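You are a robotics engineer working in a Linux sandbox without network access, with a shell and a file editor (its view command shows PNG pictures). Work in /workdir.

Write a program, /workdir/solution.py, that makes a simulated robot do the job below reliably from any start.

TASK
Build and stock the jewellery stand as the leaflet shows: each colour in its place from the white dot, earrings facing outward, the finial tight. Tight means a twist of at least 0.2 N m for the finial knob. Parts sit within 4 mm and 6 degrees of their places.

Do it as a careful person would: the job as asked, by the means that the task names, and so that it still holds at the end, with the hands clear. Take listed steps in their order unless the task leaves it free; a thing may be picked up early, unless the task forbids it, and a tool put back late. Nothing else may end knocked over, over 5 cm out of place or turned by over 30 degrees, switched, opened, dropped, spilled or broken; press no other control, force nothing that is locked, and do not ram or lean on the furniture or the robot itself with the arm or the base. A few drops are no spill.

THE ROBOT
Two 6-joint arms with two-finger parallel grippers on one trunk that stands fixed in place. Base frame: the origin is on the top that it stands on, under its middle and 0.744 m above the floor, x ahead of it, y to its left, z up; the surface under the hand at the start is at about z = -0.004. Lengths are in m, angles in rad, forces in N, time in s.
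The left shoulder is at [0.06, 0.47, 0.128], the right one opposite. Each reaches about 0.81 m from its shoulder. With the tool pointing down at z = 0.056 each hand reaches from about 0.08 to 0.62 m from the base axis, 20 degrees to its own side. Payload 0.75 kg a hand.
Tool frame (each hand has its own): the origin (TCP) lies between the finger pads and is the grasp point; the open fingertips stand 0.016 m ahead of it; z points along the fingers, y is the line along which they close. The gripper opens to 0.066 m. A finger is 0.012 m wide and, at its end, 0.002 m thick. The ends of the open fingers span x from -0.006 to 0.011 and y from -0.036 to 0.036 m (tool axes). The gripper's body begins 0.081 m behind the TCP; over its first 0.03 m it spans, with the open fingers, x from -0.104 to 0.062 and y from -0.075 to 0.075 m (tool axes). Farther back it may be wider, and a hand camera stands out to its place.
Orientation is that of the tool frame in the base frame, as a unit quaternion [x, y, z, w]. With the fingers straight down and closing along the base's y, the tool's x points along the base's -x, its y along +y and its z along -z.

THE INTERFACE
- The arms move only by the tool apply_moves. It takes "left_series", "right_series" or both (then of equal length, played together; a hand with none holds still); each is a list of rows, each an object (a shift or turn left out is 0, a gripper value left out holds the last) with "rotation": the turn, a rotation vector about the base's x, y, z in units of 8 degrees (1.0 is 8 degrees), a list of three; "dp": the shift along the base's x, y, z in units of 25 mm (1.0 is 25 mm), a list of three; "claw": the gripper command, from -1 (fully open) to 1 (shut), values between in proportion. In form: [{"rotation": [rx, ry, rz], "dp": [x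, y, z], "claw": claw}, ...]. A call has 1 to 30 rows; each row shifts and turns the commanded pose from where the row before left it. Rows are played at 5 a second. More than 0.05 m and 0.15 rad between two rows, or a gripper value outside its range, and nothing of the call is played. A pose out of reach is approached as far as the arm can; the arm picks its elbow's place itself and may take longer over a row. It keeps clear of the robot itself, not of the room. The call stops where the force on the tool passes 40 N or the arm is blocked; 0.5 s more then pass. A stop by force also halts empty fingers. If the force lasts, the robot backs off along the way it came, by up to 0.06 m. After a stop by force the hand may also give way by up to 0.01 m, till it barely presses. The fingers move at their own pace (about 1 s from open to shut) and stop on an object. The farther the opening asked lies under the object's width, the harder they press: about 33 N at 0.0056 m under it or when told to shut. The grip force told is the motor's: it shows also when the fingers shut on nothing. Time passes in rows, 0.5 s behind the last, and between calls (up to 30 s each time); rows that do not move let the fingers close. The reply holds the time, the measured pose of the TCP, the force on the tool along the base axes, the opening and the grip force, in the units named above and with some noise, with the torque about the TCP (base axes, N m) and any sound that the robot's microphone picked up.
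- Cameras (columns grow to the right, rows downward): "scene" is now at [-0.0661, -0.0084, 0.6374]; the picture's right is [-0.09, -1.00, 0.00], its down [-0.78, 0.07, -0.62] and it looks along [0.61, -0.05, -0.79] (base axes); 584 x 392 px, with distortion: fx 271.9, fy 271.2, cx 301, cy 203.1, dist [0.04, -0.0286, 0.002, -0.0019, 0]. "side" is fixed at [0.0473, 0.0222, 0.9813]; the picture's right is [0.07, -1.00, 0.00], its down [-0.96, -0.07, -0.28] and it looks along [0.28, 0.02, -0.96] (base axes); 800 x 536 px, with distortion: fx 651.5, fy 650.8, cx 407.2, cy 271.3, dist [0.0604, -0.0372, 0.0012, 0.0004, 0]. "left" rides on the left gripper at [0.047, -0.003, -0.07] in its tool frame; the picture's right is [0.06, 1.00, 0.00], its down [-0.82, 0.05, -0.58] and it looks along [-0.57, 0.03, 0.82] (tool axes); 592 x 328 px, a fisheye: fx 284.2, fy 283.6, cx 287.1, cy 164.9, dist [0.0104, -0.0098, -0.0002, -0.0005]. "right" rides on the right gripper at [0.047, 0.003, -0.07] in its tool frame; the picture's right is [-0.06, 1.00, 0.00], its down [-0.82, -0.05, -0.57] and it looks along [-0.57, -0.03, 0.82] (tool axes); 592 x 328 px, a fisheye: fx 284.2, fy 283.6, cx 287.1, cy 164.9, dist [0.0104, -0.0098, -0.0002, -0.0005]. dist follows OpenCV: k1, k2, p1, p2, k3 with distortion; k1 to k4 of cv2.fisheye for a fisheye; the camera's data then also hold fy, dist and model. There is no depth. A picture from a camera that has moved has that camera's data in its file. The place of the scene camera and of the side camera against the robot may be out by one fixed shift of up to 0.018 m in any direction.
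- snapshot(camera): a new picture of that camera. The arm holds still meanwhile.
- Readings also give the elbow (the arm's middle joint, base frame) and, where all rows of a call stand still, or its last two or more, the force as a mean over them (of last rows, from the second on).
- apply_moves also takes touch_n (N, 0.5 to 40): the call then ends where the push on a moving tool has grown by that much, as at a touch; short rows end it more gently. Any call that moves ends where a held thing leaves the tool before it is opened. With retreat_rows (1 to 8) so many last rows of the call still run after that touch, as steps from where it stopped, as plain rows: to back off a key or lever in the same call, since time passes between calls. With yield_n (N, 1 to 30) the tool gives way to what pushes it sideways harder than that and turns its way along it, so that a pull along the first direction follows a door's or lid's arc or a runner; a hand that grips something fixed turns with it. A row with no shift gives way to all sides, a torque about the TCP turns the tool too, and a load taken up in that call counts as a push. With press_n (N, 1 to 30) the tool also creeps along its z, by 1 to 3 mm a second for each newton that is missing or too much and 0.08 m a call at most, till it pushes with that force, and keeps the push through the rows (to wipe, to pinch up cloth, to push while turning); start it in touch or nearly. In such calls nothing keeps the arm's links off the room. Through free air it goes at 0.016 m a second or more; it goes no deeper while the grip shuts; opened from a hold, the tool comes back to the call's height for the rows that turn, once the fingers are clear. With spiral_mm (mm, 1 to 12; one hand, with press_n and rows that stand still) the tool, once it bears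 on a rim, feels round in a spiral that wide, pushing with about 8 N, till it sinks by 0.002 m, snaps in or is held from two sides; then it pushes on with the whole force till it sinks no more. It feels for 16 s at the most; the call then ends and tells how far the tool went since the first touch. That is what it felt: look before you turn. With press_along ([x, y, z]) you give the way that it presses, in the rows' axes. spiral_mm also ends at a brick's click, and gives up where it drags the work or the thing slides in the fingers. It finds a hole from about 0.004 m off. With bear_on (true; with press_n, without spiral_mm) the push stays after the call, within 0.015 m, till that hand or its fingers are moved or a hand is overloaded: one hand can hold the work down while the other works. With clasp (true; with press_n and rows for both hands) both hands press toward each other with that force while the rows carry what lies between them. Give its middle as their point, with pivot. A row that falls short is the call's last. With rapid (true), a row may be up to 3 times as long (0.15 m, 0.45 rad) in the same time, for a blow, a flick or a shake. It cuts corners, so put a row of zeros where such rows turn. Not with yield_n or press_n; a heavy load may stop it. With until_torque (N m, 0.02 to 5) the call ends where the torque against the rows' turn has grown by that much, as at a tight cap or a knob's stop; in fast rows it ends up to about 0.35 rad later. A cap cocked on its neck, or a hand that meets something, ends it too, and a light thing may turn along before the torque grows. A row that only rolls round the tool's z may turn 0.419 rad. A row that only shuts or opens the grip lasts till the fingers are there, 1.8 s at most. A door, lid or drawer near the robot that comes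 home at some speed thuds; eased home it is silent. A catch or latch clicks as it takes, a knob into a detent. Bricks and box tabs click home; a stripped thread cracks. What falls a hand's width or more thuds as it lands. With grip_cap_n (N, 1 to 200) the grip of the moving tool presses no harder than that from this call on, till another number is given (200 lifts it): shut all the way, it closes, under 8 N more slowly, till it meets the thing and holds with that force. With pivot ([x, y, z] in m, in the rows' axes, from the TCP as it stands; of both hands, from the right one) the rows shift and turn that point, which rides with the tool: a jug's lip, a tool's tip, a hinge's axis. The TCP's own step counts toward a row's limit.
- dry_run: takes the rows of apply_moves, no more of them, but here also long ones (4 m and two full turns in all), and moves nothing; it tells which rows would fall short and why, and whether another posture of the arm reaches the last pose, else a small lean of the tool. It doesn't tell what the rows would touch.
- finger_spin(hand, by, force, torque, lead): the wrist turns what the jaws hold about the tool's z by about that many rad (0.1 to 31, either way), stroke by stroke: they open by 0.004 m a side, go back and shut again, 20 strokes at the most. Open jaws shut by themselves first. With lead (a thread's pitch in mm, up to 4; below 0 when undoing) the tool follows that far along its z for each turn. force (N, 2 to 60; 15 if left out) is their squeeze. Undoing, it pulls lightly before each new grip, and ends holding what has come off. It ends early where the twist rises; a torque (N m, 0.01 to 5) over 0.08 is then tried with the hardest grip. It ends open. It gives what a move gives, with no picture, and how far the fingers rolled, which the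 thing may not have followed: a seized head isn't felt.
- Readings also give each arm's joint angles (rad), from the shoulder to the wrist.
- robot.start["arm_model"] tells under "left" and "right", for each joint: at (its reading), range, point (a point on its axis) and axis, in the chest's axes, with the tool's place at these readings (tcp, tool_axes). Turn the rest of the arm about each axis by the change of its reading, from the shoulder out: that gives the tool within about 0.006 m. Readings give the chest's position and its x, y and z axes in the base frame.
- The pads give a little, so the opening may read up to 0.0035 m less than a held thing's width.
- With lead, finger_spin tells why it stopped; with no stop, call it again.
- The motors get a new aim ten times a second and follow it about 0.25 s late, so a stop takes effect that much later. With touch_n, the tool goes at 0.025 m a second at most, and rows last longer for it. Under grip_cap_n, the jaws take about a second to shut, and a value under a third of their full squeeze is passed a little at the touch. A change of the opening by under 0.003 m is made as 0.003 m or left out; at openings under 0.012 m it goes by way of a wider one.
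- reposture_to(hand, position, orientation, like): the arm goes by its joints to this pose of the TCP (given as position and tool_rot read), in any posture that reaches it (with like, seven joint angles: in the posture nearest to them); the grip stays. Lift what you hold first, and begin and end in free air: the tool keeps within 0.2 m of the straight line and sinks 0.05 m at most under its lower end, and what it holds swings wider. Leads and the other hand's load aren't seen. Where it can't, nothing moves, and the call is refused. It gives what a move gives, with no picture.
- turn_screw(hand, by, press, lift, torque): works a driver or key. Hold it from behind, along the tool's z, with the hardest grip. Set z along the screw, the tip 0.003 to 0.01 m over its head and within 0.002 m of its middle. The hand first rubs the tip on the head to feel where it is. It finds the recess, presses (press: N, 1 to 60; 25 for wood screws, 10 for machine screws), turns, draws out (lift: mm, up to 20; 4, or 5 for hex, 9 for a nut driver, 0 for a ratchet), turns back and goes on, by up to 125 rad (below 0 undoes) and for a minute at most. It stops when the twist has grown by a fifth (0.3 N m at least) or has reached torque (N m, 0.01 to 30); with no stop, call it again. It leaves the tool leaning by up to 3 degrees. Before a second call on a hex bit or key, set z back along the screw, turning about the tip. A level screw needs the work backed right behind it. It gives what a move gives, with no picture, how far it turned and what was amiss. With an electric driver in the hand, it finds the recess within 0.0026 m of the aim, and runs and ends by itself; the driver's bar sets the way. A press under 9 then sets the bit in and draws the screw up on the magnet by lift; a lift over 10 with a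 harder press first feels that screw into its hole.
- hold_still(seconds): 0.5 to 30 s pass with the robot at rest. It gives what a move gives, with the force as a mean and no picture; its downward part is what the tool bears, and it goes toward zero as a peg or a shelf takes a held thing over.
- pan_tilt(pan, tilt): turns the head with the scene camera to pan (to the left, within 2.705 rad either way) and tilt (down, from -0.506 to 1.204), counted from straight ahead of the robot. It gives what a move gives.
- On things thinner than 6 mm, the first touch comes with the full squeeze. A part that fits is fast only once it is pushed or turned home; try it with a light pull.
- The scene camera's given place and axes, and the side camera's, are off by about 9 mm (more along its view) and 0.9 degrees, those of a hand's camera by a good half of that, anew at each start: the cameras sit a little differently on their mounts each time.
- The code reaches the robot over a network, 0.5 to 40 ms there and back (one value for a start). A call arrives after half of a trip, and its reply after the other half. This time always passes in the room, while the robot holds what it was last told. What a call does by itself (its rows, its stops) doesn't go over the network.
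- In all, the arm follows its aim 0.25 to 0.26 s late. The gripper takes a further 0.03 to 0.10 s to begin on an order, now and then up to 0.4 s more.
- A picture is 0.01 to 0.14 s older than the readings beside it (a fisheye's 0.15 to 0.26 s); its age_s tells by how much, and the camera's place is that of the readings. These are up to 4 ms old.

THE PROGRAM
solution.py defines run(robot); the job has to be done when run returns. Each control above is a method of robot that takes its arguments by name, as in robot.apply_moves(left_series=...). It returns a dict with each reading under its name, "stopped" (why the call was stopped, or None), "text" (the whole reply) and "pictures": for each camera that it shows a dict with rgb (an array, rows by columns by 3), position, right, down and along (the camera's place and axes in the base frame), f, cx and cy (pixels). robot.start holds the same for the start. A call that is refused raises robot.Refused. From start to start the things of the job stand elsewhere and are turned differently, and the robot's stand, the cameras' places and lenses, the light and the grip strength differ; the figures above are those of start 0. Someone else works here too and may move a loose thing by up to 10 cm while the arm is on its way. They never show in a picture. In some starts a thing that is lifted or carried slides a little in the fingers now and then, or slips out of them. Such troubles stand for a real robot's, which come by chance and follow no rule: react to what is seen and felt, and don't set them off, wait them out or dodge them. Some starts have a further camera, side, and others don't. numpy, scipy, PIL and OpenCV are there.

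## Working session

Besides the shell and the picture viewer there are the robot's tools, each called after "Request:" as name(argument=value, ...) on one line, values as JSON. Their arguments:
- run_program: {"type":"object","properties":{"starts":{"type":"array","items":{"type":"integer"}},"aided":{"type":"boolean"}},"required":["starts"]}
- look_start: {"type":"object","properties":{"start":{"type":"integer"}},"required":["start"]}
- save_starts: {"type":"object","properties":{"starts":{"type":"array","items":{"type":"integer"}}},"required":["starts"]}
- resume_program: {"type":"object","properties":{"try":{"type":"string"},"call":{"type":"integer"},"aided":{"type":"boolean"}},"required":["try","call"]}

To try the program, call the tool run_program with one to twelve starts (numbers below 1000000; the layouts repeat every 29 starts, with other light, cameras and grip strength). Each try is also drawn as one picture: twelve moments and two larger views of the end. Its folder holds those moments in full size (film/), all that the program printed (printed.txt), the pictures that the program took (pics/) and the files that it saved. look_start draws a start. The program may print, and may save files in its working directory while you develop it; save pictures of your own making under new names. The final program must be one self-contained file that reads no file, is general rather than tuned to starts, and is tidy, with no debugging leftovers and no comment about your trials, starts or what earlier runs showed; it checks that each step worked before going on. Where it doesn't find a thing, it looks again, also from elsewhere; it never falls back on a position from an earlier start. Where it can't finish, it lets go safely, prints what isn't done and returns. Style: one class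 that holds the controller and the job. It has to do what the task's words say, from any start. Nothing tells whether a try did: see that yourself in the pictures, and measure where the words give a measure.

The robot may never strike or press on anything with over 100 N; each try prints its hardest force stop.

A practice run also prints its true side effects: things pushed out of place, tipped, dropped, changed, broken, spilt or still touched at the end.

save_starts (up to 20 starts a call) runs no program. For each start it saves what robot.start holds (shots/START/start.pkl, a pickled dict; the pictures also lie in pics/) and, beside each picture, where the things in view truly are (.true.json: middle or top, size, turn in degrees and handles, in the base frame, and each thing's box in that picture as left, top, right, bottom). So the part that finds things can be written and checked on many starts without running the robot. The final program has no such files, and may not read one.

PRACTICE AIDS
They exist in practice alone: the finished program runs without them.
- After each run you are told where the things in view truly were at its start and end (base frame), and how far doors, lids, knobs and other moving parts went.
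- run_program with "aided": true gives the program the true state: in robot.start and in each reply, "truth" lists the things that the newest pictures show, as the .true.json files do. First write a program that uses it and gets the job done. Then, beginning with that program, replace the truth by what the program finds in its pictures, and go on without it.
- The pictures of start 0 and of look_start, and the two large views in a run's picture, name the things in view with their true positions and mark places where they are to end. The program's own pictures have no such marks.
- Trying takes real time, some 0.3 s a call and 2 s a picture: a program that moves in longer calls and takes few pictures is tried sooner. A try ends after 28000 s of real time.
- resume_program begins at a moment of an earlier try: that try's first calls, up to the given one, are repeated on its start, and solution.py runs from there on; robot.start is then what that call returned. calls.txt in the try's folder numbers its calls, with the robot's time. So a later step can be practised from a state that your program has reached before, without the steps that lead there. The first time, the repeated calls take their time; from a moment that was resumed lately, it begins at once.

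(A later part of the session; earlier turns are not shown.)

View /tmp/v/a.png

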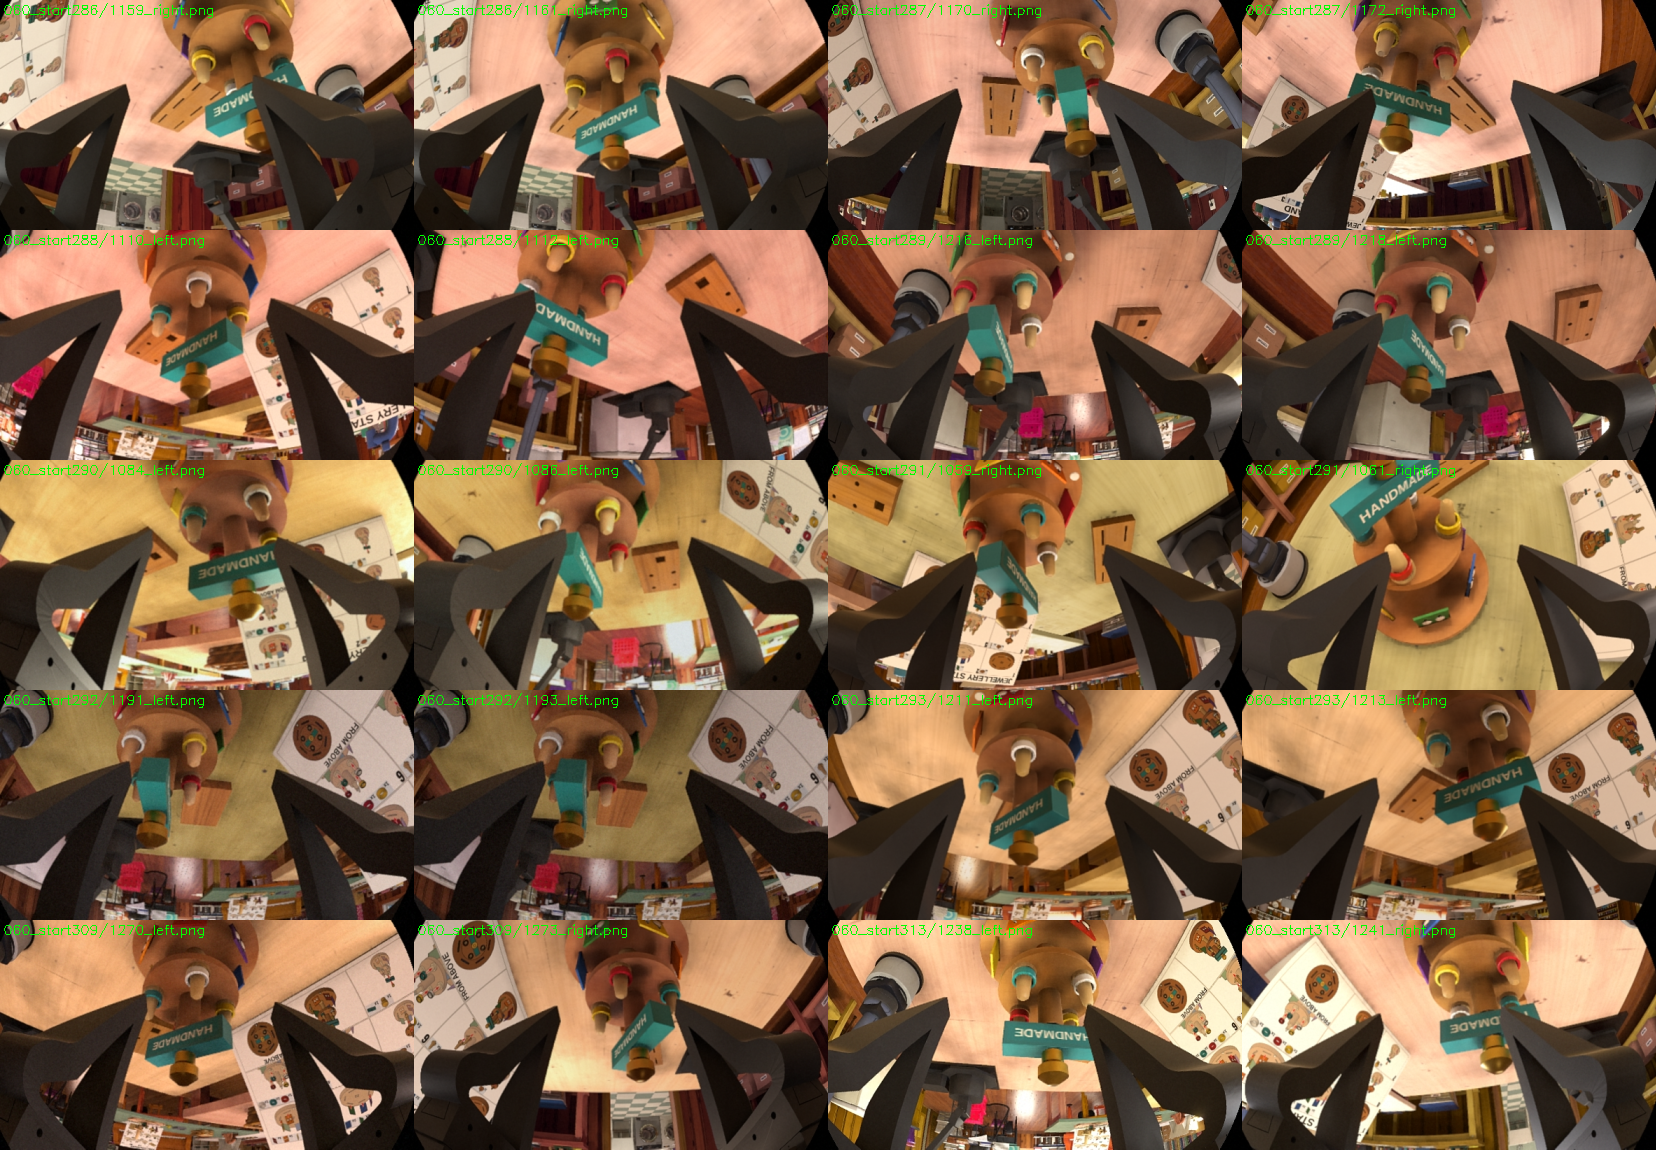

